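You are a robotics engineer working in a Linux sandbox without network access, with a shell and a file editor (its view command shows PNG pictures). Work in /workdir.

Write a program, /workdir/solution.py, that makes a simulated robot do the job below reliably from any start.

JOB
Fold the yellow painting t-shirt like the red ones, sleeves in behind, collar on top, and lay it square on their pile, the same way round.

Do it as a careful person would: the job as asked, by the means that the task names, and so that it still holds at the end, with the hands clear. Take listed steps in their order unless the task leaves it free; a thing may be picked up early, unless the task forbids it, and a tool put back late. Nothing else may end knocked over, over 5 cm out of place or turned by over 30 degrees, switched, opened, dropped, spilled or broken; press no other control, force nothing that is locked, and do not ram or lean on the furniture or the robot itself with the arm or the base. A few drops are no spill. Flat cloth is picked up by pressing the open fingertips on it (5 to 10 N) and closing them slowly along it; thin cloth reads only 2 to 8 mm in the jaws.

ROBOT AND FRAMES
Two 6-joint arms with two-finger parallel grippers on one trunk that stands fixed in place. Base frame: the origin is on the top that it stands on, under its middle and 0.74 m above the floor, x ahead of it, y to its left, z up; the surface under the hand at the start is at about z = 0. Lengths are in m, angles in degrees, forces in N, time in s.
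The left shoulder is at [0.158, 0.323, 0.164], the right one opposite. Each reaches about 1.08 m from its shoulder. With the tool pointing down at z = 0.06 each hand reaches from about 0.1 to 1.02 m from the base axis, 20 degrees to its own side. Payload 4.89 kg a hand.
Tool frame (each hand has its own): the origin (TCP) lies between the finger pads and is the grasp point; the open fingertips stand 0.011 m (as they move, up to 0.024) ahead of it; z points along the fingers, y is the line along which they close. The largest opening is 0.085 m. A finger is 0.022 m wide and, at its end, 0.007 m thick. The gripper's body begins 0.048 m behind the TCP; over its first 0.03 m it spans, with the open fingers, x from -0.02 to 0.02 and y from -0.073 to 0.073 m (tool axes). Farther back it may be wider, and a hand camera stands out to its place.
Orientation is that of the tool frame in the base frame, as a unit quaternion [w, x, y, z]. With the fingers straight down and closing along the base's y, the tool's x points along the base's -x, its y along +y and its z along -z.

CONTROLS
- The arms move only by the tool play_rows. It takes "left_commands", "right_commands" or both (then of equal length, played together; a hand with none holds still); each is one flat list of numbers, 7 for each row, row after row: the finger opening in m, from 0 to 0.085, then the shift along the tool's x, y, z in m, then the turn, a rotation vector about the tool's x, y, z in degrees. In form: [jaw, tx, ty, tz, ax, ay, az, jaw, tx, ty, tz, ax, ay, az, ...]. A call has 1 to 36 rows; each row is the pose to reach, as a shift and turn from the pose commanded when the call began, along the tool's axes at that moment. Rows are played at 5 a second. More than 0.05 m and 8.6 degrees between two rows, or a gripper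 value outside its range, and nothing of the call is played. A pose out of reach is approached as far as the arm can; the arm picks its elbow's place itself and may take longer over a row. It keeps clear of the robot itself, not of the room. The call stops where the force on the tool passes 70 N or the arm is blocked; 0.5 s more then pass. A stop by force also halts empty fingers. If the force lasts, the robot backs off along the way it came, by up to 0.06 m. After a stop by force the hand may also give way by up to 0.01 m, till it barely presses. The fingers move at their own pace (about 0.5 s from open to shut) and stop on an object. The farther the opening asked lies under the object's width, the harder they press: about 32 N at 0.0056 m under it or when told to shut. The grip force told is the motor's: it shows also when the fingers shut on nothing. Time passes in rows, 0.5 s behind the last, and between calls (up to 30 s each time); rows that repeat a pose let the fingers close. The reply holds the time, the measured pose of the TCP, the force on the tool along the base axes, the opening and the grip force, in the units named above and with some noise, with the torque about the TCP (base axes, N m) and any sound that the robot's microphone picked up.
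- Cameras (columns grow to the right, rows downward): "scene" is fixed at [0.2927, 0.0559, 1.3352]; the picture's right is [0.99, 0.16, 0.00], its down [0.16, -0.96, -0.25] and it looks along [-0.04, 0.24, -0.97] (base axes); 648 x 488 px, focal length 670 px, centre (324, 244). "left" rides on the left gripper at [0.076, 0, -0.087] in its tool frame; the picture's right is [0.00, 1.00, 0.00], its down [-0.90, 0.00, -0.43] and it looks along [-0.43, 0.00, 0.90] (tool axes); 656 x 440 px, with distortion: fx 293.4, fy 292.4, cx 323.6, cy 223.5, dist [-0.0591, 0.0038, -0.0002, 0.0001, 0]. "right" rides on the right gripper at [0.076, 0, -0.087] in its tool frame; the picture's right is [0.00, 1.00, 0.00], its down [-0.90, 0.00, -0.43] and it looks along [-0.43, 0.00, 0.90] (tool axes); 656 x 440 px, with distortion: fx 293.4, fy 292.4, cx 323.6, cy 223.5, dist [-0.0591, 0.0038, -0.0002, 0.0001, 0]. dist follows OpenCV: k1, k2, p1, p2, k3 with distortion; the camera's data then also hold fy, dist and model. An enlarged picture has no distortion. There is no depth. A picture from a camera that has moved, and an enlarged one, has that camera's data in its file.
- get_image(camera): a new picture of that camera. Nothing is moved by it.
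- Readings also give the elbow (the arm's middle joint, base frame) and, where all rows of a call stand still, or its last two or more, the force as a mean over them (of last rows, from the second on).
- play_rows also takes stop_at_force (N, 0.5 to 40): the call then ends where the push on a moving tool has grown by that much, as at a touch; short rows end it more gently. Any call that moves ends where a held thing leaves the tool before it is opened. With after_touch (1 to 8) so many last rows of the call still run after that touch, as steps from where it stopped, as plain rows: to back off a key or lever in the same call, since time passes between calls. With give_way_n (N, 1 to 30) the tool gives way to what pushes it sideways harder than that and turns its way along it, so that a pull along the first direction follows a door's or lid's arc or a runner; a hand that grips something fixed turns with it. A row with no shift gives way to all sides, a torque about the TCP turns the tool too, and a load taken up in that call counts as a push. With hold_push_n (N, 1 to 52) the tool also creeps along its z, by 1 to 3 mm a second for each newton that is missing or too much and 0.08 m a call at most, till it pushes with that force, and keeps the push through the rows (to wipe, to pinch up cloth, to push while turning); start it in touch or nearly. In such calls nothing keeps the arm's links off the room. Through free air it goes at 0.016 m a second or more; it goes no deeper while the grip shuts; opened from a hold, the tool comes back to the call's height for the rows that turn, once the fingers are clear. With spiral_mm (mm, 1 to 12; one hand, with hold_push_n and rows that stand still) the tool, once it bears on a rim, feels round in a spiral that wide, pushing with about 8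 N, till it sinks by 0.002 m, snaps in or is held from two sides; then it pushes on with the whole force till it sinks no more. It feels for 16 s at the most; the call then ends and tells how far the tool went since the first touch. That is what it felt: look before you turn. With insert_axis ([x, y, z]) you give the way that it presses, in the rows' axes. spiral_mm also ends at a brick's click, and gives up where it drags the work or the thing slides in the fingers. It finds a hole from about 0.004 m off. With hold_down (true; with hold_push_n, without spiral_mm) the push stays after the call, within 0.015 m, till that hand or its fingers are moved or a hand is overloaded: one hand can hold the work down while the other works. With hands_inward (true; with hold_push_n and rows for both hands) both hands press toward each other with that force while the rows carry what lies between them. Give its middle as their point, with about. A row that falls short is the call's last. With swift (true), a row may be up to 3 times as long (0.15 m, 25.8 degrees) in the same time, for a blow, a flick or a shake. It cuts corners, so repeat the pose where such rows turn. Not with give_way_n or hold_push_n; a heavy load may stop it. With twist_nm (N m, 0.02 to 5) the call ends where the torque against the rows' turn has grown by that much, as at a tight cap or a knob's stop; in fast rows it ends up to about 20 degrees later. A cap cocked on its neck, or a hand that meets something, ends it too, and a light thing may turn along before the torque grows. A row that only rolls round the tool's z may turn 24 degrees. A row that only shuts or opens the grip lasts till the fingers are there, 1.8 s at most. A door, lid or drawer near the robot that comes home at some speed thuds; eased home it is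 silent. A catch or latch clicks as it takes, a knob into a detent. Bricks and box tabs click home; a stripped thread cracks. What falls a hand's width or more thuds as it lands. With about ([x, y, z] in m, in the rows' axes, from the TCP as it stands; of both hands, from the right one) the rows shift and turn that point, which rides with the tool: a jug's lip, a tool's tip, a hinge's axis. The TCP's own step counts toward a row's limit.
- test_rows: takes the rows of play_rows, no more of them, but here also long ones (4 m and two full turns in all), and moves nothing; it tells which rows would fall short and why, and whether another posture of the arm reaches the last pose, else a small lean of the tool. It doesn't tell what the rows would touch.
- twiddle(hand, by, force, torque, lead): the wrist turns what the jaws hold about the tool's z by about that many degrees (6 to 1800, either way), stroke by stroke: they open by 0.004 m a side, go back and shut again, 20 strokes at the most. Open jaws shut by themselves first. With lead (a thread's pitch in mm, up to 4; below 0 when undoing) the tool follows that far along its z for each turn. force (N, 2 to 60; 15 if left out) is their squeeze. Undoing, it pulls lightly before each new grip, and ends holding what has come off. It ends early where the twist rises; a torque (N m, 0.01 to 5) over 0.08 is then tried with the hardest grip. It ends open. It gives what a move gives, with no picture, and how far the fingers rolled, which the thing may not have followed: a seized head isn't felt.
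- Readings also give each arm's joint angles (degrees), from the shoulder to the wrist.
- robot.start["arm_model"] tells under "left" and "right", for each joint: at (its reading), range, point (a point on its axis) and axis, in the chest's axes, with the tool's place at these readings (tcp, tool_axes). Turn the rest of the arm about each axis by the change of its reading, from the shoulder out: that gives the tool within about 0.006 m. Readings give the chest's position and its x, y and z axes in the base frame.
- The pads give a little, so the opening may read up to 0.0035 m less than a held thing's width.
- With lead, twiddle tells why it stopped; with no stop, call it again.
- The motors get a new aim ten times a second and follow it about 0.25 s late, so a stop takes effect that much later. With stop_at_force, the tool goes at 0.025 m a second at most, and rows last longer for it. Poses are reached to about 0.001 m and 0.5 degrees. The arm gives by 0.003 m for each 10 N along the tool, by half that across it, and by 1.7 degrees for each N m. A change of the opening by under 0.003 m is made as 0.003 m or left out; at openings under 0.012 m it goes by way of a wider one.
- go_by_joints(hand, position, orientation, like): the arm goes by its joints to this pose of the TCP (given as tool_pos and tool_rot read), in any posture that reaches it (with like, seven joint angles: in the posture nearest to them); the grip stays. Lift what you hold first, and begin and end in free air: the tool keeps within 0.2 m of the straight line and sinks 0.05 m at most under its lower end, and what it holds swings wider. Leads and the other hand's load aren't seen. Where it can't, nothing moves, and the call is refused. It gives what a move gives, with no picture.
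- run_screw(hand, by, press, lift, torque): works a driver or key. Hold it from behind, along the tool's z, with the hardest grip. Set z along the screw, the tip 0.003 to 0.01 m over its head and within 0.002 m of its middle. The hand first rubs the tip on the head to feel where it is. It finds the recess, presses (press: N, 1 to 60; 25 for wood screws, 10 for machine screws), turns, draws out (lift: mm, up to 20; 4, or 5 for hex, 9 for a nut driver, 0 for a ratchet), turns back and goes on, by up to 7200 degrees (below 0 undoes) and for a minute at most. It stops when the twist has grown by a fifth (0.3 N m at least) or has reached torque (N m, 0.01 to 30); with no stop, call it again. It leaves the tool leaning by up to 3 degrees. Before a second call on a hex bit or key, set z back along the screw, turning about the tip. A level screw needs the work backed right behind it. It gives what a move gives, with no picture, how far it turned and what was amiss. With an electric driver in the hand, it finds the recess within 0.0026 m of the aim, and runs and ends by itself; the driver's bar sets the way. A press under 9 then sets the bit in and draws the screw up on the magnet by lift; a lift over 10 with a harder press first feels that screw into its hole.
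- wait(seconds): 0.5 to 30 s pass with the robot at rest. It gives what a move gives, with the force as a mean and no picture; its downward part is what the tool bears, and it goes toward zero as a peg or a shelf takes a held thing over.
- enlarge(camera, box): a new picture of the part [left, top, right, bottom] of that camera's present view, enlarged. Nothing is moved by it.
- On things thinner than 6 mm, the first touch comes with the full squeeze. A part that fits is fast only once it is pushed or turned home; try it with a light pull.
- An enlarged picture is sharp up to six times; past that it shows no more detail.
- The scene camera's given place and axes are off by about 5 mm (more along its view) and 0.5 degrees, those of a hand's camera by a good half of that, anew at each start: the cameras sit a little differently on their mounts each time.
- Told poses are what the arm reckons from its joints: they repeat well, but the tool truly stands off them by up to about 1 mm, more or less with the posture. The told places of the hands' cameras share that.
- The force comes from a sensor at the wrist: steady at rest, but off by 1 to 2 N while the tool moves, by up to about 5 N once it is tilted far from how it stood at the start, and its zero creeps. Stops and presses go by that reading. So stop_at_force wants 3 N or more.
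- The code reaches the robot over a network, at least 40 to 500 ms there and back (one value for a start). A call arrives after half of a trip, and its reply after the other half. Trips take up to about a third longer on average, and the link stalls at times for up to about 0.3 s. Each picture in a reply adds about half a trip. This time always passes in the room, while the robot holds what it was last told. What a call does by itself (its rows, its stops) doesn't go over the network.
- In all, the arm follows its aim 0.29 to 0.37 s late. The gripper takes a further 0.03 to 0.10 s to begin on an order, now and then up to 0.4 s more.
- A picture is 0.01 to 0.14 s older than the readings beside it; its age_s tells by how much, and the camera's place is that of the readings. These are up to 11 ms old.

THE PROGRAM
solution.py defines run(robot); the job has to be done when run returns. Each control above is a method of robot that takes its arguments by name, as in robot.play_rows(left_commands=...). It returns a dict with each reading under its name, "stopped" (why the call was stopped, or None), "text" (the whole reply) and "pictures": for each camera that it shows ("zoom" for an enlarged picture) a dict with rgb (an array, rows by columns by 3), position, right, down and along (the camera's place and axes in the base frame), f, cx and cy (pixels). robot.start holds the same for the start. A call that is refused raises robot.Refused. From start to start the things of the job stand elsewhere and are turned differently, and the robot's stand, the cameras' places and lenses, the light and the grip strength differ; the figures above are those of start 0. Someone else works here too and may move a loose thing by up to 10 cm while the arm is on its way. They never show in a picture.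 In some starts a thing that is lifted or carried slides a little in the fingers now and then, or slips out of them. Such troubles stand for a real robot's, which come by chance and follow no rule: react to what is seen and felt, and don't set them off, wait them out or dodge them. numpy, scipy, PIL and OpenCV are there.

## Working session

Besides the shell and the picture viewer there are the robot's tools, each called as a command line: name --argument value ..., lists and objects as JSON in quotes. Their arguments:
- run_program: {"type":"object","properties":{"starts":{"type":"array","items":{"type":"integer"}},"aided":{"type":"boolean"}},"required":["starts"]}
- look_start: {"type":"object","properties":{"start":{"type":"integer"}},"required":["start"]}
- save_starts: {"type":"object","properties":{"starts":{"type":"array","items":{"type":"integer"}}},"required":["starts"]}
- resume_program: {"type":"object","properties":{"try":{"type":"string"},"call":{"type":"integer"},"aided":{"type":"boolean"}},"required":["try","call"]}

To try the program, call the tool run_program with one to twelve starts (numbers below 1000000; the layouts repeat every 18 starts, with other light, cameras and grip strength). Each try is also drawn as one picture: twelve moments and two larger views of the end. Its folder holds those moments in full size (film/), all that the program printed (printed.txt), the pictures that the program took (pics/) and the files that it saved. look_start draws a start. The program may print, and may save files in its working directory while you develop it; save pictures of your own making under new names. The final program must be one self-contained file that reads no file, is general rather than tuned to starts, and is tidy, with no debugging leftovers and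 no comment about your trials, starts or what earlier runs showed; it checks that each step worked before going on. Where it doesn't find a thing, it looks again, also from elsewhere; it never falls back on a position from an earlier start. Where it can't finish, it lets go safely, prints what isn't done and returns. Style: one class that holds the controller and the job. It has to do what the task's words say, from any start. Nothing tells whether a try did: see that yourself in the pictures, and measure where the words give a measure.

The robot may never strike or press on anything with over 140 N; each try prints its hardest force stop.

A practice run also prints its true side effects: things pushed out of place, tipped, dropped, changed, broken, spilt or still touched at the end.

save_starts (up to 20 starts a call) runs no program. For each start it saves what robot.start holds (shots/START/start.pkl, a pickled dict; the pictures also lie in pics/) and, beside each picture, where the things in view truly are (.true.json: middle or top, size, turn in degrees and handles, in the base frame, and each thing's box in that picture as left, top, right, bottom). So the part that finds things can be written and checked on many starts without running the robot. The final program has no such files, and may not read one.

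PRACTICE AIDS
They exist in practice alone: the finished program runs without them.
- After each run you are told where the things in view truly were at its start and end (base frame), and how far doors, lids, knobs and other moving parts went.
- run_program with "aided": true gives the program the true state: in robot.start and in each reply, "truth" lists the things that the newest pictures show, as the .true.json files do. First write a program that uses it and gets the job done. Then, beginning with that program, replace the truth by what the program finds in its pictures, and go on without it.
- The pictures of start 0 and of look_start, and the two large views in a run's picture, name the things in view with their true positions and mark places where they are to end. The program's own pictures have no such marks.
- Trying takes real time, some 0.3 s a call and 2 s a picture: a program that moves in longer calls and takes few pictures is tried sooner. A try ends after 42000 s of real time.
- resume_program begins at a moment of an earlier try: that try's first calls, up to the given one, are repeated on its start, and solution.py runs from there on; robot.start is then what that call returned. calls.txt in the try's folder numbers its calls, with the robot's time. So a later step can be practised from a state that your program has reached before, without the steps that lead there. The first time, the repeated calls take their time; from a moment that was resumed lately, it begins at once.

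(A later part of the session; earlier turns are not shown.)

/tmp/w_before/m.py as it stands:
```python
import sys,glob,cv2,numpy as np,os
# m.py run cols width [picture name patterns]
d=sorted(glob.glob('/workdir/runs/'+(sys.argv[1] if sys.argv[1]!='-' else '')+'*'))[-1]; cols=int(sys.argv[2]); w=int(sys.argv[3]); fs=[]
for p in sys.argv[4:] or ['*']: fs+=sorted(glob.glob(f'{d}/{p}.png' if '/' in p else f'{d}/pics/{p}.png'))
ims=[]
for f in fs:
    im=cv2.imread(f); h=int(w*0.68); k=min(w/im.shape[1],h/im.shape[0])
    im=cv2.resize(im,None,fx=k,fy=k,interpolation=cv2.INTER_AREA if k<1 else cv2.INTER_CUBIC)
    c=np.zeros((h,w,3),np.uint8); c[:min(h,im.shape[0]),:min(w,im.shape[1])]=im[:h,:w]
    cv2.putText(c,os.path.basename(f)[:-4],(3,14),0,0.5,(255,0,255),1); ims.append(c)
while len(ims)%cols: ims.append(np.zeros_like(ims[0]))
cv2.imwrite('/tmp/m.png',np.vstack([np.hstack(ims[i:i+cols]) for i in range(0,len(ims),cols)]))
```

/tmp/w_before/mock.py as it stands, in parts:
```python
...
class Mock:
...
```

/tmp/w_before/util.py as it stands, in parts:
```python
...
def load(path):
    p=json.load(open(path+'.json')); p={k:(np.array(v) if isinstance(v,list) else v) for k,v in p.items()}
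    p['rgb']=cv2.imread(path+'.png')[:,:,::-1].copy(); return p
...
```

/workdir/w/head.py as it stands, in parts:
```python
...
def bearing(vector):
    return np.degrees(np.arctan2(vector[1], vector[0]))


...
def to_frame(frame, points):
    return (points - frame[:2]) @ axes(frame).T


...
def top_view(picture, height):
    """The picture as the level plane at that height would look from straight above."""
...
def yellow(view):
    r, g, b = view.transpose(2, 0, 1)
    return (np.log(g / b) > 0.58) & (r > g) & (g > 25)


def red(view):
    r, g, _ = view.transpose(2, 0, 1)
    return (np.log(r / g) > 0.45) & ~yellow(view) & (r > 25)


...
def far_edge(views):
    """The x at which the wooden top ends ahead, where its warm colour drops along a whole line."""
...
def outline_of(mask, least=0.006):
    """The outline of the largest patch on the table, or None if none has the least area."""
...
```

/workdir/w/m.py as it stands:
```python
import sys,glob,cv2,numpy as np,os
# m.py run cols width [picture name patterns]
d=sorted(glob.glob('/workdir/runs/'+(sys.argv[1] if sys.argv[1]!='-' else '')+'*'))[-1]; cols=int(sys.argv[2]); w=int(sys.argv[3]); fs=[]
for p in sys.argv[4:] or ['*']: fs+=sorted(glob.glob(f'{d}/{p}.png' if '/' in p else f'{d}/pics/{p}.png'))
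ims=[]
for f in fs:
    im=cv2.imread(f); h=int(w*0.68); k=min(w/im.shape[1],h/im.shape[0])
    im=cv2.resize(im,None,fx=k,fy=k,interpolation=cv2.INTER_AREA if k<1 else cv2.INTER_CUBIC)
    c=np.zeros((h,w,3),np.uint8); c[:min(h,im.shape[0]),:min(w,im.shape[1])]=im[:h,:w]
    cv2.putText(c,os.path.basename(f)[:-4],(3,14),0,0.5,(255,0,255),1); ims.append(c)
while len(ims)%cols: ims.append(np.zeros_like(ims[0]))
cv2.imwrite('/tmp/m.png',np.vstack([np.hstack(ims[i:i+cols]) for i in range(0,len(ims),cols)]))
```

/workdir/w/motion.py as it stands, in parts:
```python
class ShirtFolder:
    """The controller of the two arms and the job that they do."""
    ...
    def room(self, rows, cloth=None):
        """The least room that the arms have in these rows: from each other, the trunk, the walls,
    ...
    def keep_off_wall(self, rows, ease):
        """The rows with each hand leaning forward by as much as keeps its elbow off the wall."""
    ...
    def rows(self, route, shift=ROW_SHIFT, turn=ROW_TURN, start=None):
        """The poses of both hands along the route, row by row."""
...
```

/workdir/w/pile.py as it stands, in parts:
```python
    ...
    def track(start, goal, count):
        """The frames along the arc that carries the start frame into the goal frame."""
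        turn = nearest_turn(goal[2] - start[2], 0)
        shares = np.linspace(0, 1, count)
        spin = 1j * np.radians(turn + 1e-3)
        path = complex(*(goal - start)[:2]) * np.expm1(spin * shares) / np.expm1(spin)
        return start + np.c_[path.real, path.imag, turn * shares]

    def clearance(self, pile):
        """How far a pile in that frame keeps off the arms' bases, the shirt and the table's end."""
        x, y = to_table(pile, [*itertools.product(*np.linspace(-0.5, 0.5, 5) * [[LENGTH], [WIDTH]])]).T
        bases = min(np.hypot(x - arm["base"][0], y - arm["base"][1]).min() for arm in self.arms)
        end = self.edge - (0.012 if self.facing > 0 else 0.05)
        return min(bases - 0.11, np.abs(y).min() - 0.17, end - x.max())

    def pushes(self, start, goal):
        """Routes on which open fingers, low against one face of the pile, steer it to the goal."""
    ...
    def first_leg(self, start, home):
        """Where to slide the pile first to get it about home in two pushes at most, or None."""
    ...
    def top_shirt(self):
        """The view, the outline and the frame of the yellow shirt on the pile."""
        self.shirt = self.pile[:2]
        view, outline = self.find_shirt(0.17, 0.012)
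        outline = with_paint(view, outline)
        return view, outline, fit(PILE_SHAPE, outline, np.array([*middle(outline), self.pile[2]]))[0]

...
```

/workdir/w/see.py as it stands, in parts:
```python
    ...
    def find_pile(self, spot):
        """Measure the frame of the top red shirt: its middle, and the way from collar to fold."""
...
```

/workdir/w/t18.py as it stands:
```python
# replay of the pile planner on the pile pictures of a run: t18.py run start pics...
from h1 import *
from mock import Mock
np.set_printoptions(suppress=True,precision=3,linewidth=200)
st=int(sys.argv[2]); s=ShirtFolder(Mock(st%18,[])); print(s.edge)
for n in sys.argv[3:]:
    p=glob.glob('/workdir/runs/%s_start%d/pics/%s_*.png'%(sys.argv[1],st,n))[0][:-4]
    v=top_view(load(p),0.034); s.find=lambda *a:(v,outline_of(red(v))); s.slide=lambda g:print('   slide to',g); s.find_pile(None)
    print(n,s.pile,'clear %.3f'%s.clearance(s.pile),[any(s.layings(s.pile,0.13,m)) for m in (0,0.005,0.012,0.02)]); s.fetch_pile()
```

View /tmp/m.png

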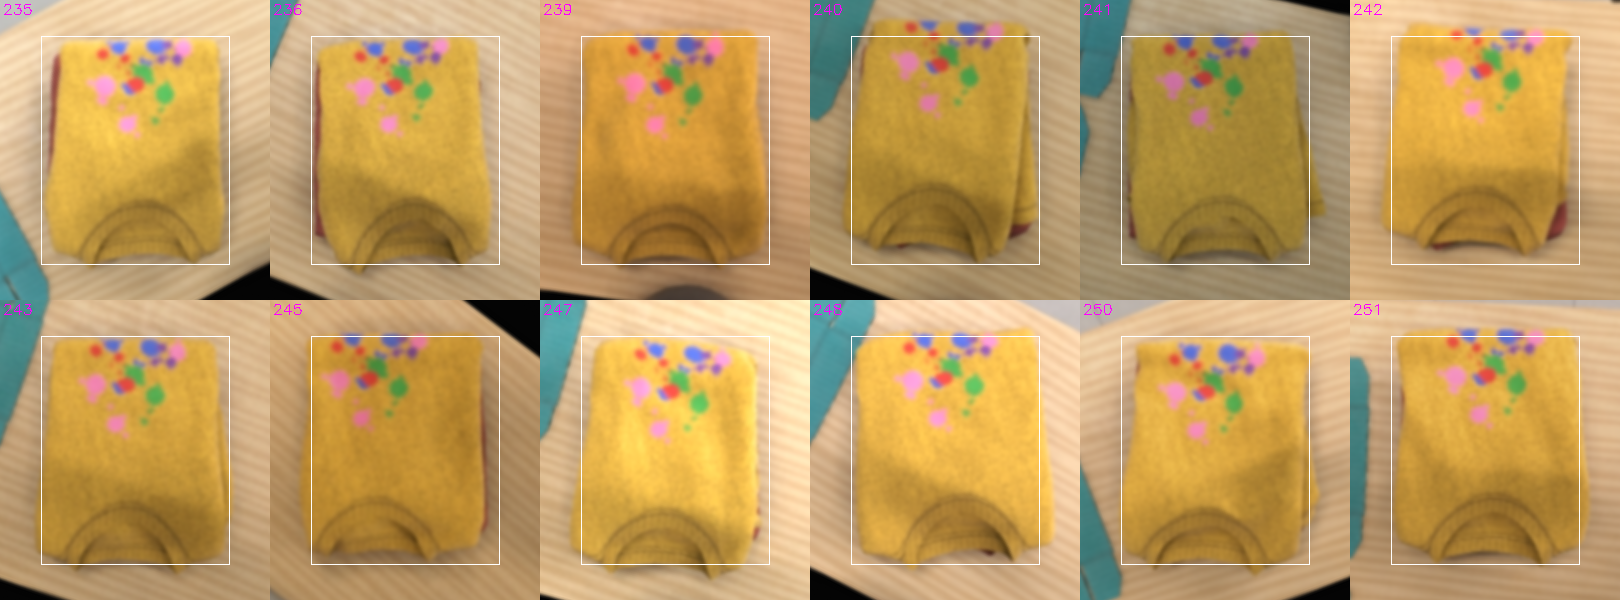

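```bash
cd /workdir/w; d=/workdir/runs/044_start245; ls $d/pics | grep png | tr '\n' ' ' | cut -c1-900; echo; awk 'NR>150 && NR<300' $d/calls.txt | cut -c1-70 | grep -v test_rows | head -70; cat g19.py
```

```text
000_left.png 000_right.png 000_scene.png 001_scene.png 004_right.png 008_right.png 012_right.png 015_right.png 027_left.png 031_left.png 049_left.png 052_left.png 056_left.png 060_left.png 078_left.png 081_left.png 094_left.png 097_left.png 101_left.png 111_left.png 114_left.png 125_left.png 128_left.png 137_left.png 141_right.png 154_right.png 158_left.png 164_left.png 165_right.png 171_right.png 174_right.png 179_right.png 184_right.png 189_right.png 194_right.png 199_right.png 203_right.png 208_right.png 213_right.png 217_right.png 222_right.png 226_right.png 231_right.png 235_right.png 240_right.png 244_right.png 249_right.png 253_right.png 258_right.png 262_right.png 267_right.png 271_right.png 276_right.png 280_right.png 284_right.png 289_right.png 293_right.png 298_right.png 302_right.png 306_right.png 311_right.png 315_right.png 319_right.png 324_right.png 328_right.png 332_right

151 349.2 s play_rows
153 351.1 s play_rows
154 351.5 s get_image
155 369.1 s play_rows
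157 370.9 s play_rows
158 371.4 s get_image
159 388.3 s play_rows
161 390.2 s play_rows
162 390.6 s get_image
163 407.3 s play_rows
165 409.1 s play_rows
166 409.6 s get_image
167 426.0 s play_rows
169 427.8 s play_rows
170 428.2 s get_image
171 445.6 s play_rows
173 447.4 s play_rows
174 447.8 s get_image
175 465.4 s play_rows
177 467.2 s play_rows
178 467.6 s get_image
179 485.0 s play_rows
181 486.9 s play_rows
182 487.3 s get_image
183 503.6 s play_rows
185 505.4 s play_rows
186 505.8 s get_image
187 523.1 s play_rows
189 524.9 s play_rows
190 525.4 s get_image
191 542.6 s play_rows
193 544.5 s play_rows
194 544.9 s get_image
195 562.4 s play_rows
197 564.3 s play_rows
198 564.7 s get_image
199 582.3 s play_rows
201 584.1 s play_rows
202 584.6 s get_image
203 600.1 s play_rows
205 601.9 s play_rows
206 602.3 s get_image
207 619.5 s play_rows
209 621.4 s play_rows
210 621.8 s get_image
211 638.9 s play_rows
213 640.7 s play_rows
214 641.1 s get_image
215 658.7 s play_rows
217 660.5 s play_rows
218 660.9 s get_image
219 678.9 s play_rows
221 680.8 s play_rows
222 681.2 s get_image
223 699.2 s play_rows
225 701.0 s play_rows
226 701.4 s get_image
227 716.4 s play_rows
229 718.2 s play_rows
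230 718.6 s get_image
231 733.9 s play_rows
233 735.7 s play_rows
234 736.1 s get_image
235 751.8 s play_rows
237 753.7 s play_rows
238 754.1 s get_image
239 769.5 s play_rows
241 771.4 s play_rows
242 771.8 s get_image
243 788.4 s play_rows
# each stack against the strip, the packet and the hands' lean: g19.py run...
from h1 import *
from mock import Mock
import json
np.set_printoptions(suppress=True,precision=3,linewidth=200)
def box(v,fr):
    a,b=np.meshgrid(np.arange(0.15,-0.15,-0.001),np.arange(0.135,-0.135,-0.001),indexing='ij'); P=(to_table(fr,np.dstack([a,b]))-VIEW_ORIGIN)/CELL
    im=np.clip(cv2.remap(v,P[...,1].astype(np.float32),P[...,0].astype(np.float32),cv2.INTER_CUBIC),0,255).astype(np.uint8)[:,:,::-1].copy()
    cv2.rectangle(im,(135-94,150-114),(135+94,150+114),(255,255,255),1); return im
s=ShirtFolder(Mock(6,[])); ims=[]
for run in sorted(sum((glob.glob('/workdir/runs/%s*'%r) for r in sys.argv[1:]),[])):
    st=int(run.split('start')[1].split('_')[0]); f=-1 if st%18 in (3,7,11) else 1
    P=sorted((p[:-4] for p in glob.glob(run+'/pics/*t.png')),key=lambda p:int(p.split('/')[-1].split('_')[0]))[2:]
    N=[int(p.split('/')[-1].split('_')[0]) for p in P]; J=[json.load(open(p+'.json')) for p in P]
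    for i in range(len(P)-2):
        if not(N[i+1]==N[i]+1 and 'left' in P[i] and 'right' in P[i+1]): continue
        try:
            v=top_view(load(P[i-2]),0.034); s.find=lambda *a:(v,outline_of(red(v))); s.find_pile(None); pile=s.pile
            v2=top_view(load(P[i+2]),0.054); o=with_paint(v2,outline_of(yellow(v2))); sides=overhang(o,pile)
        except Exception as e: print(st,'?',e); continue
        lean=[]
        for j in J[i:i+2]:
            z=0.903*np.array(j['along'])-0.43*np.array(j['down']); lean.append(np.degrees(np.arcsin(axes(pile)@-z[:2])))
        c=sk=ln=np.nan
        for k in range(i-3,max(i-14,-1),-1):
            if J[k]['position'][2]<0.395 or abs(J[k]['position'][1])>0.2: continue
            so=outline_of(yellow(top_view(load(P[k]),0.006 if J[k]['position'][2]>0.5 else 0.012))); w=np.ptp(so,axis=0)
            if w[0]>0.38 and w[1]<0.23:
                fr,g=fit(STRIP_SHAPE,so,np.array([extreme(so,-f*X)[0],middle(so)[1],bearing(f*X)])); c=1000*to_frame(fr,collar_of(so,axes(fr)[0]))[1]; break
            elif w[0]<0.3:
                fr,g=fit(PILE_SHAPE,so,np.array([*middle(so),bearing(-f*X)])); a,b=to_frame(fr,so).T; sk=1000*(a[abs(b-0.065)<0.006].max()-a[abs(b+0.065)<0.006].max()); ln=1000*np.ptp(a)
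        a,b=to_frame(pile,o).T; r=b[abs(a-0.08)<0.01]
        print(run[14:17],'%3d L%2d'%(st,st%18),'ang %4d'%nearest_turn(pile[2],0),'pitch %3.0f lean %3.0f %3.0f'%(lean[0][0],lean[0][1],lean[1][1]),'| strip %3.0f slant %3.0f len %3.0f |'%(c,sk,ln),'%3.0f %3.0f %3.0f %3.0f'%tuple(1000*sides.T.ravel()),'foldmid %3.0f collar %3.0f'%(500*(r.max()+r.min()),1000*to_frame(pile,collar_of(o,-axes(pile)[0]))[1]),'out %d'%(1000*sticking_out(o)))
        im=box(v2,pile); cv2.putText(im,'%s %d %d'%(run[14:17],st,N[i+2]),(2,14),0,0.5,(255,0,255),1); ims.append(im)
C=7
while len(ims)%C: ims.append(0*ims[0])
cv2.imwrite('/tmp/m.png',np.vstack([np.hstack(ims[i:i+C]) for i in range(0,len(ims),C)]))
```

```bash
cd /workdir/w; cat motion.py motion2.py
```

```text
class ShirtFolder:
    """The controller of the two arms and the job that they do."""

    def __init__(self, robot):
        self.robot = robot
        self.state = robot.start
        self.arms = [arm_sizes(robot.start["arm_model"][name], robot.start["chest position"])
                     for name in NAME]
        self.at = np.array([self.measured(hand, easy_yaw(hand, 0), OPEN) for hand in HANDS])
        self.holding = set()
        self.edge = far_edge(top_view(picture, 0) for picture in robot.start["pictures"].values())
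        self.facing = 1 if self.edge < 0.65 else -1      # the way along x from the wall across the table
        self.lies = "heaped"      # how the shirt was last put down
        self.trails = 0
        self.spreads = 0          # since it was last trailed
        self.misses = 0           # since it was last caught
        self.shirt = WORK_SPOT    # where the shirt is looked for first
        self.pile = None          # the pile's frame as last seen
        self.home = None          # its frame before it was slid
        self.aim = -0.004 * Y     # the offset, in the pile's frame, at which the hands lay the shirt

    # The arms

    @property
    def walls(self):
        """The least and the greatest x that the arms may reach."""
        return (self.edge - TABLE_DEPTH, np.inf) if self.facing > 0 else (-np.inf, self.edge)

    def read(self, hand, what):
        return np.array(self.state[f"{NAME[hand]}_{what}"], float)

    def measured(self, hand, yaw, jaw):
        """The pose that the hand reports, with its yaw counted near the given one."""
        turn = Rotation.from_quat(np.roll(self.read(hand, "tool_rot"), -1)).as_matrix()
        along = turn[:, 2]
        lean = -along[:2] * np.degrees(np.arccos(min(1, -along[2]))) / (np.hypot(*along[:2]) + 1e-9)
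        leaned = tool_frames(pose((0, 0), 0, 0, lean)[None])[1][0]
        yaw = nearest_turn(-bearing(leaned.T @ turn[:, 0]), yaw)
        return np.array([*(self.read(hand, "tool_pos") + TIP * along), yaw, *lean, jaw])

    def links(self, hand, poses):
        """The arm at these poses: its parts as rows of balls (x, y, z, radius), how far back its
        elbow stands, and whether its joints reach."""
        arm = self.arms[hand]
        tcp, turns = tool_frames(poses)
        along = turns[:, :, 2]
        wrist = tcp - arm["hand"] * along
        x, y = (wrist - arm["base"])[:, :2].T
        slew = np.arctan2(y, x) + SIDE[hand] * np.arcsin(np.minimum(1, arm["offset"] / np.hypot(x, y)))
        ahead = np.c_[np.cos(slew), np.sin(slew), 0 * slew]
        aside = np.c_[np.sin(slew), -np.cos(slew), 0 * slew]
        out, across = unit(np.cross(aside, along)), SIDE[hand] * aside
        bend = wrist - arm["wrist"] * out
        forward, up = ((bend - arm["base"]) * ahead).sum(1), (bend - arm["base"])[:, 2]
        span = np.hypot(forward, up)
        cosine = (arm["upper"] ** 2 + span ** 2 - arm["fore"] ** 2) / (2 * arm["upper"] * span)
        slope = (np.arctan2(up, forward) + np.arccos(np.clip(cosine, -1, 1)))[:, None]
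        base = arm["base"] + 0 * wrist
        elbow = base + arm["upper"] * (np.cos(slope) * ahead + np.sin(slope) * [0, 0, 1])
        shoulder, cuff = arm["shoulder"] * across, bend - arm["offset"] * across
        camera = tcp + turns @ CAMERA

        def balls(*parts):
            rows = [np.linspace(np.c_[a, radius + 0 * x], np.c_[b, radius + 0 * x], count, axis=1)
                    for a, b, radius, count in parts]
            return np.concatenate(rows, axis=1)

        roll = np.degrees(np.arctan2((np.cross(out, turns[:, :, 0]) * along).sum(1),
                                     -(out * turns[:, :, 0]).sum(1)))
        roll = nearest_turn(roll, poses[:, 3] - np.degrees(slew))
        return dict(
            root=balls((base * [1, 1, 0.3], base, 0.07, 3),
                       (base + shoulder / 2, base + shoulder * 1.15, 0.06, 3),
                       (base + shoulder, elbow + shoulder, 0.05, 9)),
            arm=balls((elbow, elbow + shoulder, 0.06, 4), (elbow, cuff, 0.04, 9)),
            wrist=balls((cuff, bend, 0.045, 4), (bend, wrist, 0.045, 3)),
            hand=balls((wrist, tcp - 0.08 * along, 0.044, 5), (camera, camera, 0.025, 1),
                       (tcp - 0.04 * along, tcp, 0.02, 2)),
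            rear=np.minimum(elbow[:, 0] - 0.053 * across[:, 0], elbow[:, 0] + 0.207 * across[:, 0])
            - 0.06 * np.abs(ahead[:, 0]),
            reaches=(np.hypot(x, y) > arm["offset"] + 0.03) & (span > 0.125)
            & (span < arm["upper"] + arm["fore"] - 0.012) & (np.abs(roll) < 170))

    @staticmethod
    def gap(first, second):
        """The least distance between two sets of balls, for each row."""
        apart = np.linalg.norm(first[:, :, None, :3] - second[:, None, :, :3], axis=3)
        return (apart - first[:, :, None, 3] - second[:, None, :, 3]).min(axis=(1, 2))

    def room(self, rows, cloth=None):
        """The least room that the arms have in these rows: from each other, the trunk, the walls,
        the table and any hanging cloth. It is below zero where they cannot go."""
        arms = [self.links(hand, rows[:, hand]) for hand in HANDS]
        if not all(arm["reaches"].all() and arm["rear"].min() > self.walls[0] for arm in arms):
            return -1.0
        moving = [np.concatenate([arm["arm"], arm["wrist"], arm["hand"]], axis=1) for arm in arms]
        least = [self.gap(*moving) - 0.005]
        for hand, arm in enumerate(arms):
            x, y, z, radius = moving[hand].T
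            least += [np.hypot(x, y) - radius - 0.05, self.walls[1] - x - radius, z - radius + 0.02,
                      self.gap(arm["wrist"], arm["root"][:, 3:]) - 0.044,
                      self.gap(arm["hand"], arm["root"]) - 0.04,
                      self.gap(moving[1 - hand], arm["root"]) - 0.035]
            if cloth is not None:
                least.append(self.gap(np.concatenate([arm["root"], arm["arm"], arm["wrist"]], axis=1), cloth))
        return min(part.min() for part in least)

    def keep_off_wall(self, rows, ease):
        """The rows with each hand leaning forward by as much as keeps its elbow off the wall."""
        rows, index = rows.copy(), np.arange(len(rows))
        for hand in HANDS:
            extra = np.zeros(len(rows))
            for _ in range(20):
                leaning = rows[:, hand] + np.outer(extra, np.eye(7)[4])
                too_far = self.links(hand, leaning)["rear"] < self.walls[0] + 0.002
                if not too_far.any():
                    break
                extra += 2.5 * too_far
            rows[:, hand, 4] += (extra - ease * np.abs(index[:, None] - index)).max(axis=1)
        return rows

    @staticmethod
    def subdivide(start, rows, shift, turn):
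        """Rows from start through the given ones, none farther than shift and turn from the last."""
        rows = np.array([start, *rows])
        tcp, turns = tool_frames(rows.reshape(-1, 7))
        tcp, turns = tcp.reshape(-1, 2, 3), turns.reshape(-1, 2, 3, 3)
        change = np.diff(rows, axis=0)
        angles = np.maximum(np.linalg.norm(change[..., 3:6], axis=2), np.degrees(np.arccos(np.clip(
            (np.einsum("nhij,nhij->nh", turns[1:], turns[:-1]) - 1) / 2, -1, 1))))
        counts = np.maximum(np.linalg.norm(np.diff(tcp, axis=0), axis=2) / shift, angles / turn)
        result = []
        for first, last, count in zip(rows, rows[1:], np.ceil(counts.max(axis=1) + 1e-9).astype(int)):
            leg = np.linspace(first, last, count + 1)[1:]
            leg[..., 6] = last[:, 6]
            result.extend(leg)
        return np.array(result)

    def rows(self, route, shift=ROW_SHIFT, turn=ROW_TURN, start=None):
        """The poses of both hands along the route, row by row."""
        start = self.at if start is None else start
        corners = [start]
        for step in route:
            corners.append(np.array([step.get(hand, corners[-1][hand]) for hand in HANDS]))
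        rows = self.subdivide(start, corners[1:], 0.95 * shift, 0.95 * turn)
        return self.subdivide(start, self.keep_off_wall(rows, turn / 2), shift, turn)

    def commands(self, rows):
        """The rows as the robot takes them, for the hands that have something to do."""
        busy = [hand for hand in HANDS if np.abs(rows[:, hand] - self.at[hand]).max() > 1e-6]
        commands = {}
        for hand in busy or HANDS:
            tcp, turns = tool_frames(np.vstack([self.at[hand], rows[:, hand]]))
            table = np.c_[rows[:, hand, 6], (tcp[1:] - tcp[0]) @ turns[0],
                          running_turns(turns[0].T @ turns[1:])]
            commands[f"{NAME[hand]}_commands"] = table.ravel().tolist()
        return commands

    def allowed(self, route):
        """Whether the robot says that it can follow the route from here."""
        rows = self.rows(route, 0.3, 60)
        rows = rows[np.unique(np.linspace(0, len(rows) - 1, CALL_ROWS).round().astype(int))]
        try:
            return "fall short" not in self.robot.test_rows(**self.commands(rows))["text"]
        except self.robot.Refused:
            return False

    def play(self, route, shift=ROW_SHIFT):
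        """Move along the route. Raises RuntimeError where an arm is stopped or the cloth is lost."""
        rows = self.rows(route, shift)
        while len(rows):
            batch, rows = rows[:CALL_ROWS], rows[CALL_ROWS:]
            self.state = self.robot.play_rows(**self.commands(batch))
            self.at = batch[-1].copy()
            stopped = self.state["stopped"]
            if stopped or self.error() > 0.015:
                apart = (batch - self.readings(batch[-1])) * [1, 1, 1, 0.005, 0.005, 0.005, 0]
                row = np.abs(apart).sum(axis=(1, 2)).argmin()
                self.at = self.readings(batch[row])
                if "left the tool" not in str(stopped):
                    raise RuntimeError(f"an arm did not get where it should ({stopped or 'it fell short'})")
                rest = [*batch[row + 1:], *rows]
                rows = self.subdivide(self.at, rest, shift, ROW_TURN) if rest else []
            if not all(self.has_cloth(hand) for hand in self.holding):
                raise RuntimeError("the shirt slipped out of a hand")

    def touch_down(self, route):
        """Move down along the route, but no farther than to a firm touch."""
        rows = self.rows(route, 0.012)
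        self.state = self.robot.play_rows(**self.commands(rows), stop_at_force=15)
        self.at = self.readings(rows[-1]) if self.state["stopped"] else rows[-1].copy()

    def readings(self, near):
        return np.array([self.measured(hand, near[hand, 3], near[hand, 6]) for hand in HANDS])

    def error(self):
        return np.linalg.norm((self.readings(self.at) - self.at)[:, :3], axis=1).max()

    def has_cloth(self, hand):
        return 0.001 < self.read(hand, "width") < 0.03

    def ways_to(self, goal):
        """Routes through free air to the poses of the goal, the simplest first."""
        def raised(step):
            return {hand: at_height(p, max(p[2], TRAVEL_HEIGHT)) for hand, p in step.items()}

        rest = {hand: pose((0.44, 0.3 * SIDE[hand]), 0.22, -70 * SIDE[hand], jaw=self.at[hand, 6])
                for hand in HANDS}
        up = raised({hand: shifted(p, 0.04 * (rest[hand] - p)[:2]) for hand, p in enumerate(self.at)})
        over = raised(goal)
        in_turn = [[{hand: p} for hand, p in order] for order in itertools.permutations(over.items())]
        for detour in ([], [rest], *([{hand: rest[hand]}] for hand in HANDS)):
            for across in ([over], *in_turn[:2 * len(goal) - 2]):
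                route = [up, *detour, *across, {**up, **goal}]
                yield [step for step in route if step is not up or self.at[:, 2].min() < TRAVEL_HEIGHT]

    def within_reach(self, route):
        """Whether the model lets the arms follow the route, once they stand at its first step."""
        first = np.array([route[0].get(hand, self.at[hand]) for hand in HANDS])
        start = self.keep_off_wall(first[None], 0)[0]
        return self.room(self.rows(route, 0.07, 20, start)) >= 0

    def plan(self, routes):
        """The first route that can be followed and a way to its first step, or None."""
        least = np.clip(self.room(self.at[None]) - 0.005, -0.03, 0)
        for route in routes:
            if self.within_reach(route):
                ways = (way for way in self.ways_to(route[0]) if self.room(self.rows(way, 0.07, 20)) >= least)
                for way in itertools.islice(ways, 2):
                    if self.allowed(way + route[1:]):
                        return route, way
        return None

    def reach(self, routes):
        """Go to the first step of the first route that can be followed; return it, or None."""
        route, way = self.plan(routes) or (None, None)
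        if route:
            self.play(way)
            if self.error() > 0.0015:
                self.at = self.readings(self.at)
        return route

    def parking_places(self, hand):
        """Poses out of the other hand's way, the nearest to the work first."""
        side = SIDE[hand]
        for x, y, height, yaw in ((0.42, 0.42, 0.2, -70), (0.45, 0.65, 0.3, -30), (0.3, 0.82, 0.36, 0)):
            yield pose((x, side * y), height, side * yaw, jaw=self.at[hand, 6])

    def alone(self, hand, route):
        """The route of one hand, once for each place at which the other hand can wait."""
        for parked in self.parking_places(1 - hand):
            yield [{hand: route[0], 1 - hand: parked}, *({hand: p} for p in route[1:])]
```

```bash
cd /workdir/w; cat see.py | head -150; cat mock.py; cat h1.py
```

```text
    # Seeing

    def picture(self, camera):
        return self.robot.get_image(camera=camera)["pictures"][camera]

    def views(self, hand, spot, radius):
        """Steps that put the hand's camera over the spot, with nothing of the arms in its way."""
        height = radius / 0.42
        cone = np.array([[[*(spot + share * radius * heading(angle)), (1 - share) * height, 0.01]
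                          for share in (0.4, 0.6, 0.8) for angle in range(0, 360, 30)]])
        for yaw in SIDE[hand] * np.array([0, -40, 40, -80]):
            looking = pose((0, 0), 0, yaw, 11.5 * heading(yaw), OPEN)
            tcp, turns = tool_frames(looking[None])
            looking[:3] = [*spot, height] - tcp[0] - turns[0] @ CAMERA
            for route in self.alone(hand, [looking]):
                rows = self.keep_off_wall(np.array([[route[0][LEFT], route[0][RIGHT]]]), 0)
                if abs(rows[0, hand, 4] - looking[4]) < 6 and self.room(rows, cone) >= 0:
                    yield route

    def look(self, spot, radius):
        """A picture that shows the table within the radius of the spot, from as straight above
        as a hand can get."""
        near = RIGHT if spot[1] < -0.2 else LEFT
        for out, hand in itertools.product((0, 0.05, 0.1, 0.15), (near, 1 - near)):
            if self.reach(self.views(hand, spot + out * X, radius + out / 3)):
                return self.picture(NAME[hand])
        raise RuntimeError("the arms find no way to look at the table")

    def find(self, colour, spot, radius, height):
        """A top view and the outline in it of the thing of that colour, which is looked for at
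        the spot and then all over the table."""
        for spot, size in ((spot, radius), *((WORK_SPOT + y * Y, 0.26) for y in (0, 0.45, -0.45))):
            for _ in range(3):
                view = top_view(self.look(spot, size), height)
                outline = outline_of(colour(view))
                if outline is None:
                    break
                centre = (outline.min(axis=0) + outline.max(axis=0)) / 2
                if np.linalg.norm(centre - spot) < 0.06 and size == radius:
                    return view, outline
                spot, size = centre, radius
        raise RuntimeError(f"nothing {colour.__name__} is to be seen on the table")

    @property
    def level(self):
        """The height of what the shirt lies on."""
        return PILE_HEIGHT if self.lies == "on the pile" else 0.0

    def find_shirt(self, radius=0.245, thickness=0.006):
        view, outline = self.find(yellow, self.shirt, radius, self.level + thickness)
        self.shirt = (outline.min(axis=0) + outline.max(axis=0)) / 2
        return view, outline

    def shirt_frame(self, shape, outline):
        """The frame in which the shape lies on the shirt, or None if the shirt is not so shaped."""
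        hem = extreme(outline, -self.facing * X)[0]
        frame, gaps = fit(shape, outline, np.array([hem, middle(outline)[1], bearing(self.facing * X)]))
        return frame if gaps.mean() < 0.011 and gaps.max() < 0.035 else None

    def find_pile(self, spot):
        """Measure the frame of the top red shirt: its middle, and the way from collar to fold."""
        ring = np.array([(-0.092, 0) + radius * heading(angle) for radius in np.arange(0.03, 0.065, 0.003)
                         for angle in range(-60, 61, 5)])
        for radius in (0.17, 0.22):
            view, outline = self.find(red, spot, radius, 0.034)
            creases = np.abs(cv2.Laplacian(cv2.GaussianBlur(np.log(view[..., 0]), (0, 0), 1), cv2.CV_32F))
            spot, _, angle = cv2.minAreaRect(outline.astype(np.float32))
            fits = [fit(PILE_SHAPE, outline, np.array([*spot, angle + turn])) for turn in range(0, 360, 90)]
            scores = [sample(creases, to_table(frame, ring)).mean() / (gaps.mean() + 0.002)
                      for frame, gaps in fits]
            frame, gaps = fits[np.argmax(scores)]
            if gaps.mean() < 0.006:
                self.pile = frame
                return
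            spot = middle(outline)
        raise RuntimeError("the red shirts do not show as a neat pile")

    def still_there(self, hand, place, outline):
        """Whether the hand's camera shows the cloth about the place as the outline has it."""
        spots = place + np.array([radius * heading(angle) for radius in (0.01, 0.02, 0.03, 0.04)
                                  for angle in range(0, 360, 15)])
        seen = yellow(top_view(self.picture(NAME[hand]), self.level + 0.008))
        return (sample(seen, spots) != sample(inside(outline), spots)).mean() < 0.3 + 0.1 * self.misses

# kinematic stand-in: python3 mock.py start  (pictures are drawn from simple polygons)
import sys,os,runpy,copy; sys.path.insert(0,'/workdir/w')
from util import *
from scipy.spatial.transform import Rotation as Rot
class Refused(Exception): pass
class Mock:
    Refused=Refused
    def __init__(s,i,things):
        s.start=start(i); s.t=0; s.things=things; s.P={}; s.w={}
        for h in('left','right'): s.P[h]=np.array(s.start[h+'_tool_pos']),Rot.from_quat(np.roll(s.start[h+'_tool_rot'],-1)).as_matrix(); s.w[h]=0.085
    def rep(s):
        r={'stopped':None,'text':'','t':s.t}
        for h,(p,R) in s.P.items():
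            r[h+'_tool_pos']=np.round(p,4).tolist(); r[h+'_tool_rot']=np.roll(Rot.from_matrix(R).as_quat(),1).tolist(); r[h+'_wrist_force']=[0,0,7 if p[2]<0.028 else 0]; r[h+'_width']=round(max(0.005,s.w[h]),3)
        return r
    def play_rows(s,**k):
        for h in s.P:
            if h+'_commands' in k:
                rows=np.reshape(k[h+'_commands'],(-1,7)); p0,R0=s.P[h]; n=len(rows); assert n<=36
                for r in rows:
                    p,R=p0+R0@r[1:4],R0@Rot.from_rotvec(np.radians(r[4:])).as_matrix()
                    assert np.linalg.norm(p-s.P[h][0])<=0.05 and np.degrees(Rot.from_matrix(R.T@s.P[h][1]).magnitude())<=8.6 and 0<=r[0]<=0.085
                    s.P[h]=p,R; s.w[h]=r[0]
        s.t+=0.7+0.2*n; return s.rep()
    def get_image(s,camera):
        p,R=s.P[camera]; C=np.array([[0,1,0],[-0.9018,0,-0.4322],[-0.4322,0,0.9018]])@R.T
        pic=dict(position=p+R@[0.076,0,-0.087],right=C[0],down=C[1],along=C[2],f=293.,cx=328,cy=220); im=np.full((440,656,3),(200,170,135),np.uint8)
        v,u=np.indices((440,656)); ray=np.dstack([(u-327.5)/293,(v-219.5)/293,u*0+1.])@C; ray[...,2]=np.minimum(ray[...,2],-1e-3)
        for col,z,poly in (s.things() if callable(s.things) else s.things):
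            top=cv2.fillPoly(np.zeros((2000,1000),np.uint8),[np.round((poly+[0.1,1])*1000).astype(np.int32)],1)
            q=((pic['position']+ray*((z-pic['position'][2])/ray[...,2:]))[...,:2]+[0.1,1])*1000
            im[cv2.remap(top,np.clip(q,-5,3000).astype(np.float32),None,cv2.INTER_NEAREST)>0]=col
        pic['rgb']=im; return {'pictures':{camera:pic}}
    def enlarge(s,camera,box): return {'pictures':{'zoom':s.get_image(camera)['pictures'][camera]}}
    def test_rows(s,**k): return {'text':''}
def pile_polys(G,f):
    S=G['PILE_SHAPE']; n=len(S)//2; poly=np.vstack([S[:n],S[n:][::-1]]); a=np.radians(np.arange(-80,81,10))
    ring=np.vstack([np.c_[np.cos(a),np.sin(a)]*0.05,np.c_[np.cos(a),np.sin(a)][::-1]*0.047])+[-0.092,0]
    return [((190,80,80),0.034,G['to_table'](f,poly)),((150,60,60),0.034,G['to_table'](f,ring))]
import sys,runpy,re,glob,ast; from util import *
G=runpy.run_path('/workdir/solution.py'); globals().update({k:v for k,v in G.items() if k[0]!='_'})
def looks(run):
    """(picture path, own corners, next action) for each picture"""
    L=open(run+'/log.txt').read().split('\n'); P=sorted(p[:-4] for p in glob.glob(run+'/pics/*.png') if '/000_' not in p); k=0; out=[]; own=None
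    for i,l in enumerate(L):
        if 'get_image' in l:
            m=re.search(r'own (\[\[.*\]\]) neck',L[i+1]); own=np.array(ast.literal_eval(m[1])) if m else own
            nxt=next((x for x in L[i+1:i+6] if '>>' in x or '<<' in x),'')
            out.append((P[k],own,nxt.split('] ',1)[-1])); k+=1
    return out
if __name__=='__main__':
  ims=[]
  for run in sorted(glob.glob('/workdir/runs/022_*')):
    for p,own,nxt in looks(run):
        if 'lay_by_hem' not in nxt: continue
        v=top_view(load(p),0.006); o=outline_of(yellow(v)); T=own[:2,:2][np.argsort(-own[:2,1])]
        print(p[14:].replace('/pics',''),*[(1000*(np.array([extreme(o,(1,k*s)) for s in SIDE])-T)*[[1,1],[1,-1]]).round().astype(int).tolist() for k in (0.6,1.2,2)],round(np.linalg.norm(T[0]-T[1]),3))
        im=np.clip(v,0,255).astype(np.uint8)[:,:,::-1].copy(); c=T.mean(0); im=cv2.resize(im,None,fx=2,fy=2,interpolation=cv2.INTER_CUBIC); px=lambda p:tuple(int(round(a)) for a in (2*(p-VIEW_ORIGIN)/CELL+0.5)[::-1])
        for t in T: cv2.circle(im,px(t),2,(255,0,0),-1)
        for s in SIDE: cv2.circle(im,px(extreme(o,(1,1.2*s))),2,(0,0,255),-1)
        ims.append(cv2.getRectSubPix(im,(380,130),px(c-[0.02,0]))[::-1,::-1])
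  while len(ims)%4: ims.append(0*ims[0])
  cv2.imwrite('/tmp/m.png',np.vstack([np.hstack(ims[i:i+4]) for i in range(0,len(ims),4)]))
```

```bash
cd /workdir/w; d=/workdir/runs/044_start245; sed -n 108,156p $d/calls.txt | cut -c1-50 | paste - - ; python m.py 044_start245 3 1500 '001*' '012*' '141*' '154*' '171*' '174*'; cat t12.py
```

```text
108 220.6 s test_rows	109 224.6 s play_rows
110 225.0 s get_image	111 225.7 s test_rows
112 228.7 s play_rows	113 229.1 s get_image
114 241.4 s test_rows	115 241.9 s test_rows
116 242.3 s test_rows	117 242.8 s test_rows
118 245.3 s play_rows	119 246.8 s play_rows
120 253.0 s play_rows	121 255.4 s play_rows
122 255.9 s test_rows	123 258.7 s play_rows
124 259.1 s get_image	125 259.8 s test_rows
126 260.2 s test_rows	127 264.0 s play_rows
128 264.4 s get_image	129 265.9 s play_rows
130 268.6 s play_rows	131 271.0 s play_rows
132 276.8 s play_rows	133 277.2 s get_image
134 277.9 s get_image	135 282.1 s play_rows
136 284.3 s play_rows	137 284.7 s test_rows
138 290.4 s play_rows	139 290.8 s get_image
140 291.5 s test_rows	141 292.9 s play_rows
142 293.3 s get_image	143 310.7 s play_rows
144 311.2 s test_rows	145 312.6 s play_rows
146 313.0 s get_image	147 329.8 s play_rows
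148 330.2 s test_rows	149 331.7 s play_rows
150 332.1 s get_image	151 349.2 s play_rows
152 349.7 s test_rows	153 351.1 s play_rows
154 351.5 s get_image	155 369.1 s play_rows
156 369.5 s test_rows	
from h1 import *
from mock import Mock
import json,time
rng=np.random.default_rng(1); amp=float(sys.argv[1])
for st in map(int,sys.argv[2:]):
    T=json.load(open(glob.glob('/workdir/shots/%d/**/*scene.true.json'%st,recursive=True)[0])); T=T if isinstance(T,list) else T['things']
    t=max((t for t in T if 'red t' in t['name']),key=lambda t:t['centre'][2],default=None)
    if t is None: print(st,'?'); continue
    out=''; s=ShirtFolder(Mock(st,[])); s.find_pile=lambda *a:None; s.slide=lambda g:setattr(s,'pile',g+rng.normal(size=3)*[0.008,0.008,3]); t0=time.time()
    for k in range(10):
        s.home=None; s.pile=np.array([*t['centre'][:2],t['yaw']-90])+rng.uniform(-1,1,3)*[amp,amp,2]; n=m=0; G0=None
        while not s.fetch_pile() and n<6: n+=1
        G0=s.pile.round(2); ok=any(s.layings(s.pile,0.125,0))
        try:
            while not s.return_pile() and m<6: m+=1
        except RuntimeError: m='X%.2f'%np.linalg.norm((s.pile-s.home)[:2])
        out+=' %d%s%s'%(n,'/' if ok else '!',m)
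    print(st,t['centre'][:2],t['yaw']-90,out,G0,'%.1fs'%((time.time()-t0)/6))
```

View /tmp/m.png

```text
read_image /tmp/m.png failed: ret.returncode=1, ret.stderr=b'convert: the picture is 4500x2040 pixels; each side may be at most 4096\n'
```

```bash
cd /workdir/w; cat > t23.py <<'E'
from h1 import *
from mock import Mock
np.set_printoptions(suppress=True,precision=3,linewidth=200)
s=ShirtFolder(Mock(11,[])); R='/workdir/runs/044_start245/pics/'
print(s.edge, far_edge(top_view(load(R+'000_'+n),0) for n in('scene','left','right')))
for n in ('004','008','012','015','141','154'):
    p=glob.glob(R+n+'_*.png')[0][:-4]
    try:
        v=top_view(load(p),0.034); s.find=lambda *a:(v,outline_of(red(v))); s.find_pile(None); print(n,s.pile,'clear %.3f'%s.clearance(s.pile))
    except Exception as e: print(n,e)
for n in ('171','174','179'):
    p=glob.glob(R+n+'_*.png')[0][:-4]; v=top_view(load(p),0.054); s.find_shirt=lambda *a:(v,outline_of(yellow(v))); f=s.top_shirt()[2]; print(n,f,s.clearance(f))
E
python t23.py; python t18.py 044 245 141
```

```text
0.734 0.728
004 [  0.243  -0.676 207.102] clear 0.107
008 [  0.242  -0.677 207.72 ] clear 0.108
012 the red shirts do not show as a neat pile
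015 the red shirts do not show as a neat pile
141 [  0.242  -0.677 208.714] clear 0.110
154 [  0.51   -0.327 217.504] clear 0.013
171 [  0.512  -0.336 215.674] 0.02283066828902508
174 [  0.512  -0.336 216.681] 0.022020704280140774
179 [  0.512  -0.336 215.783] 0.02278528017924647
0.734
141 [  0.242  -0.677 208.714] clear 0.110 [False, False, False, False]
   slide to [  0.5    -0.317 220.714]
```

```bash
cd /workdir/w; python m.py 044_start245 3 500 '001*' '141*' '154*' '158*' '171*' '174*'; cat > t24.py <<'E'
from h1 import *
from mock import Mock
import time
np.set_printoptions(suppress=True,precision=3,linewidth=200)
s=ShirtFolder(Mock(11,[])); s.edge=0.728; s.facing=-1
home=np.array([0.242,-0.677,208.7])
for st in ([0.5,-0.317,220.7],[0.51,-0.327,217.5],[0.512,-0.336,215.7]):
    st=np.array(st); t=time.time(); print(st,s.first_leg(st,home),time.time()-t)
    goals = [home + (x, 0, turn) for turn in (0, 8, -8, 15, -15) for x in (0, 0.018, -0.018)]
    for g in goals:
        frames = s.track(st, g, 9)
        step = to_frame(st, s.track(st, g, 200)[1, :2]); face = 90 * round(bearing(step) / 90); skew = np.radians(bearing(step) - face); bend = np.radians(frames[-1, 2] - frames[0, 2]) / (199 * np.linalg.norm(step) + 1e-6)
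        P=list(s.pushes(st,g))
        def rm(route):
            first = np.array([route[0].get(hand, s.at[hand]) for hand in HANDS]); return s.room(s.rows(route, 0.07, 20, s.keep_off_wall(first[None], 0)[0]))
        print('  ',g,face,'skew %.2f bend %.2f'%(skew,bend),np.array([rm(r) for r in P]))
E
python t24.py
```

```text
[  0.5    -0.317 220.7  ] [  0.242  -0.677 208.7  ] 0.030038833618164062
   [  0.242  -0.677 208.7  ] 0 skew 0.34 bend -0.47 [ 0.002  0.002  0.002  0.002  0.002  0.002 -1.    -1.    -1.    -1.    -1.    -1.   ]
   [  0.26   -0.677 208.7  ] 0 skew 0.38 bend -0.48 [ 0.004  0.004  0.004  0.004  0.004  0.004 -1.    -1.    -1.    -1.    -1.    -1.   ]
   [  0.224  -0.677 208.7  ] 0 skew 0.31 bend -0.46 [-0.001 -0.001 -0.001 -0.001 -0.001 -0.001 -1.    -1.    -1.    -1.    -1.    -1.   ]
   [  0.242  -0.677 216.7  ] 0 skew 0.27 bend -0.16 [-0.003 -0.003 -0.003 -0.003 -0.003 -0.003 -1.    -1.    -1.    -1.    -1.    -1.   ]
   [  0.26   -0.677 216.7  ] 0 skew 0.31 bend -0.16 [ 0.  0.  0.  0.  0.  0. -1. -1. -1. -1. -1. -1.]
   [  0.224  -0.677 216.7  ] 0 skew 0.24 bend -0.15 [-0.005 -0.005 -0.005 -0.005 -0.005 -0.005 -1.    -1.    -1.    -1.    -1.    -1.   ]
   [  0.242  -0.677 200.7  ] 0 skew 0.41 bend -0.78 [ 0.006  0.006  0.006  0.006  0.006  0.006 -1.    -1.    -1.    -1.    -1.    -1.   ]
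   [  0.26   -0.677 200.7  ] 0 skew 0.45 bend -0.80 []
   [  0.224  -0.677 200.7  ] 0 skew 0.38 bend -0.77 [ 0.003  0.003  0.003  0.003  0.003  0.003 -1.    -1.    -1.    -1.    -1.    -1.   ]
   [  0.242  -0.677 223.7  ] 0 skew 0.21 bend 0.12 [-0.006 -0.006 -0.006 -0.006 -0.006 -0.006 -1.    -1.    -1.    -1.    -1.    -1.   ]
   [  0.26   -0.677 223.7  ] 0 skew 0.25 bend 0.12 [-0.004 -0.004 -0.004 -0.004 -0.004 -0.004 -1.    -1.    -1.    -1.    -1.    -1.   ]
   [  0.224  -0.677 223.7  ] 0 skew 0.18 bend 0.12 [-0.007 -0.007 -0.007 -0.007 -0.007 -0.007 -1.    -1.    -1.    -1.    -1.    -1.   ]
   [  0.242  -0.677 193.7  ] 0 skew 0.47 bend -1.05 []
   [  0.26   -0.677 193.7  ] 0 skew 0.51 bend -1.08 []
   [  0.224  -0.677 193.7  ] 0 skew 0.44 bend -1.03 []
[  0.51   -0.327 217.5  ] None 15.527730226516724
   [  0.242  -0.677 208.7  ] 0 skew 0.34 bend -0.35 [-0.018 -0.018 -0.018 -0.018 -0.018 -0.018 -1.    -1.    -1.    -1.    -1.    -1.   ]
   [  0.26   -0.677 208.7  ] 0 skew 0.37 bend -0.36 [-0.015 -0.015 -0.015 -0.015 -0.015 -0.015 -1.    -1.    -1.    -1.    -1.    -1.   ]
   [  0.224  -0.677 208.7  ] 0 skew 0.31 bend -0.34 [-0.02 -0.02 -0.02 -0.02 -0.02 -0.02 -1.   -1.   -1.   -1.   -1.   -1.  ]
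   [  0.242  -0.677 216.7  ] 0 skew 0.27 bend -0.03 [-0.022 -0.022 -0.022 -0.022 -0.022 -0.022 -1.    -1.    -1.    -1.    -1.    -1.   ]
   [  0.26   -0.677 216.7  ] 0 skew 0.30 bend -0.03 [-0.019 -0.019 -0.019 -0.019 -0.019 -0.019 -1.    -1.    -1.    -1.    -1.    -1.   ]
   [  0.224  -0.677 216.7  ] 0 skew 0.24 bend -0.03 [-0.024 -0.024 -0.024 -0.024 -0.024 -0.024 -1.    -1.    -1.    -1.    -1.    -1.   ]
   [  0.242  -0.677 200.7  ] 0 skew 0.41 bend -0.66 [-0.013 -0.013 -0.013 -0.013 -0.013 -0.013 -1.    -1.    -1.    -1.    -1.    -1.   ]
   [  0.26   -0.677 200.7  ] 0 skew 0.44 bend -0.68 []
   [  0.224  -0.677 200.7  ] 0 skew 0.38 bend -0.65 [-0.016 -0.016 -0.016 -0.016 -0.016 -0.016 -1.    -1.    -1.    -1.    -1.    -1.   ]
   [  0.242  -0.677 223.7  ] 0 skew 0.21 bend 0.25 [-0.025 -0.025 -0.025 -0.025 -0.025 -0.025 -1.    -1.    -1.    -1.    -1.    -1.   ]
   [  0.26   -0.677 223.7  ] 0 skew 0.24 bend 0.25 [-0.022 -0.022 -0.022 -0.022 -0.022 -0.022 -1.    -1.    -1.    -1.    -1.    -1.   ]
   [  0.224  -0.677 223.7  ] 0 skew 0.18 bend 0.24 [-0.025 -0.025 -0.025 -0.025 -0.025 -0.025 -1.    -1.    -1.    -1.    -1.    -1.   ]
   [  0.242  -0.677 193.7  ] 0 skew 0.47 bend -0.94 []
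   [  0.26   -0.677 193.7  ] 0 skew 0.50 bend -0.96 []
   [  0.224  -0.677 193.7  ] 0 skew 0.44 bend -0.91 []
[  0.512  -0.336 215.7  ] None 15.416109323501587
   [  0.242  -0.677 208.7  ] 0 skew 0.34 bend -0.28 [-0.024 -0.024 -0.024 -0.024 -0.024 -0.024 -1.    -1.    -1.    -1.    -1.    -1.   ]
   [  0.26   -0.677 208.7  ] 0 skew 0.37 bend -0.29 [-0.022 -0.022 -0.022 -0.022 -0.022 -0.022 -1.    -1.    -1.    -1.    -1.    -1.   ]
   [  0.224  -0.677 208.7  ] 0 skew 0.31 bend -0.27 [-0.027 -0.027 -0.027 -0.027 -0.027 -0.027 -1.    -1.    -1.    -1.    -1.    -1.   ]
   [  0.242  -0.677 216.7  ] 0 skew 0.27 bend 0.04 [-0.028 -0.028 -0.028 -0.028 -0.028 -0.028 -1.    -1.    -1.    -1.    -1.    -1.   ]
   [  0.26   -0.677 216.7  ] 0 skew 0.30 bend 0.04 [-0.026 -0.026 -0.026 -0.026 -0.026 -0.026 -1.    -1.    -1.    -1.    -1.    -1.   ]
   [  0.224  -0.677 216.7  ] 0 skew 0.24 bend 0.04 [-0.03 -0.03 -0.03 -0.03 -0.03 -0.03 -1.   -1.   -1.   -1.   -1.   -1.  ]
   [  0.242  -0.677 200.7  ] 0 skew 0.41 bend -0.60 [-0.02 -0.02 -0.02 -0.02 -0.02 -0.02 -1.   -1.   -1.   -1.   -1.   -1.  ]
   [  0.26   -0.677 200.7  ] 0 skew 0.44 bend -0.62 []
   [  0.224  -0.677 200.7  ] 0 skew 0.38 bend -0.58 [-0.023 -0.023 -0.023 -0.023 -0.023 -0.023 -1.    -1.    -1.    -1.    -1.    -1.   ]
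   [  0.242  -0.677 223.7  ] 0 skew 0.21 bend 0.32 [-0.031 -0.031 -0.031 -0.031 -0.031 -0.031 -1.    -1.    -1.    -1.    -1.    -1.   ]
   [  0.26   -0.677 223.7  ] 0 skew 0.24 bend 0.33 [-0.029 -0.029 -0.029 -0.029 -0.029 -0.029 -1.    -1.    -1.    -1.    -1.    -1.   ]
   [  0.224  -0.677 223.7  ] 0 skew 0.18 bend 0.31 [-0.032 -0.032 -0.032 -0.032 -0.032 -0.032 -1.    -1.    -1.    -1.    -1.    -1.   ]
   [  0.242  -0.677 193.7  ] 0 skew 0.47 bend -0.88 []
   [  0.26   -0.677 193.7  ] 0 skew 0.50 bend -0.90 []
   [  0.224  -0.677 193.7  ] 0 skew 0.44 bend -0.85 []
```

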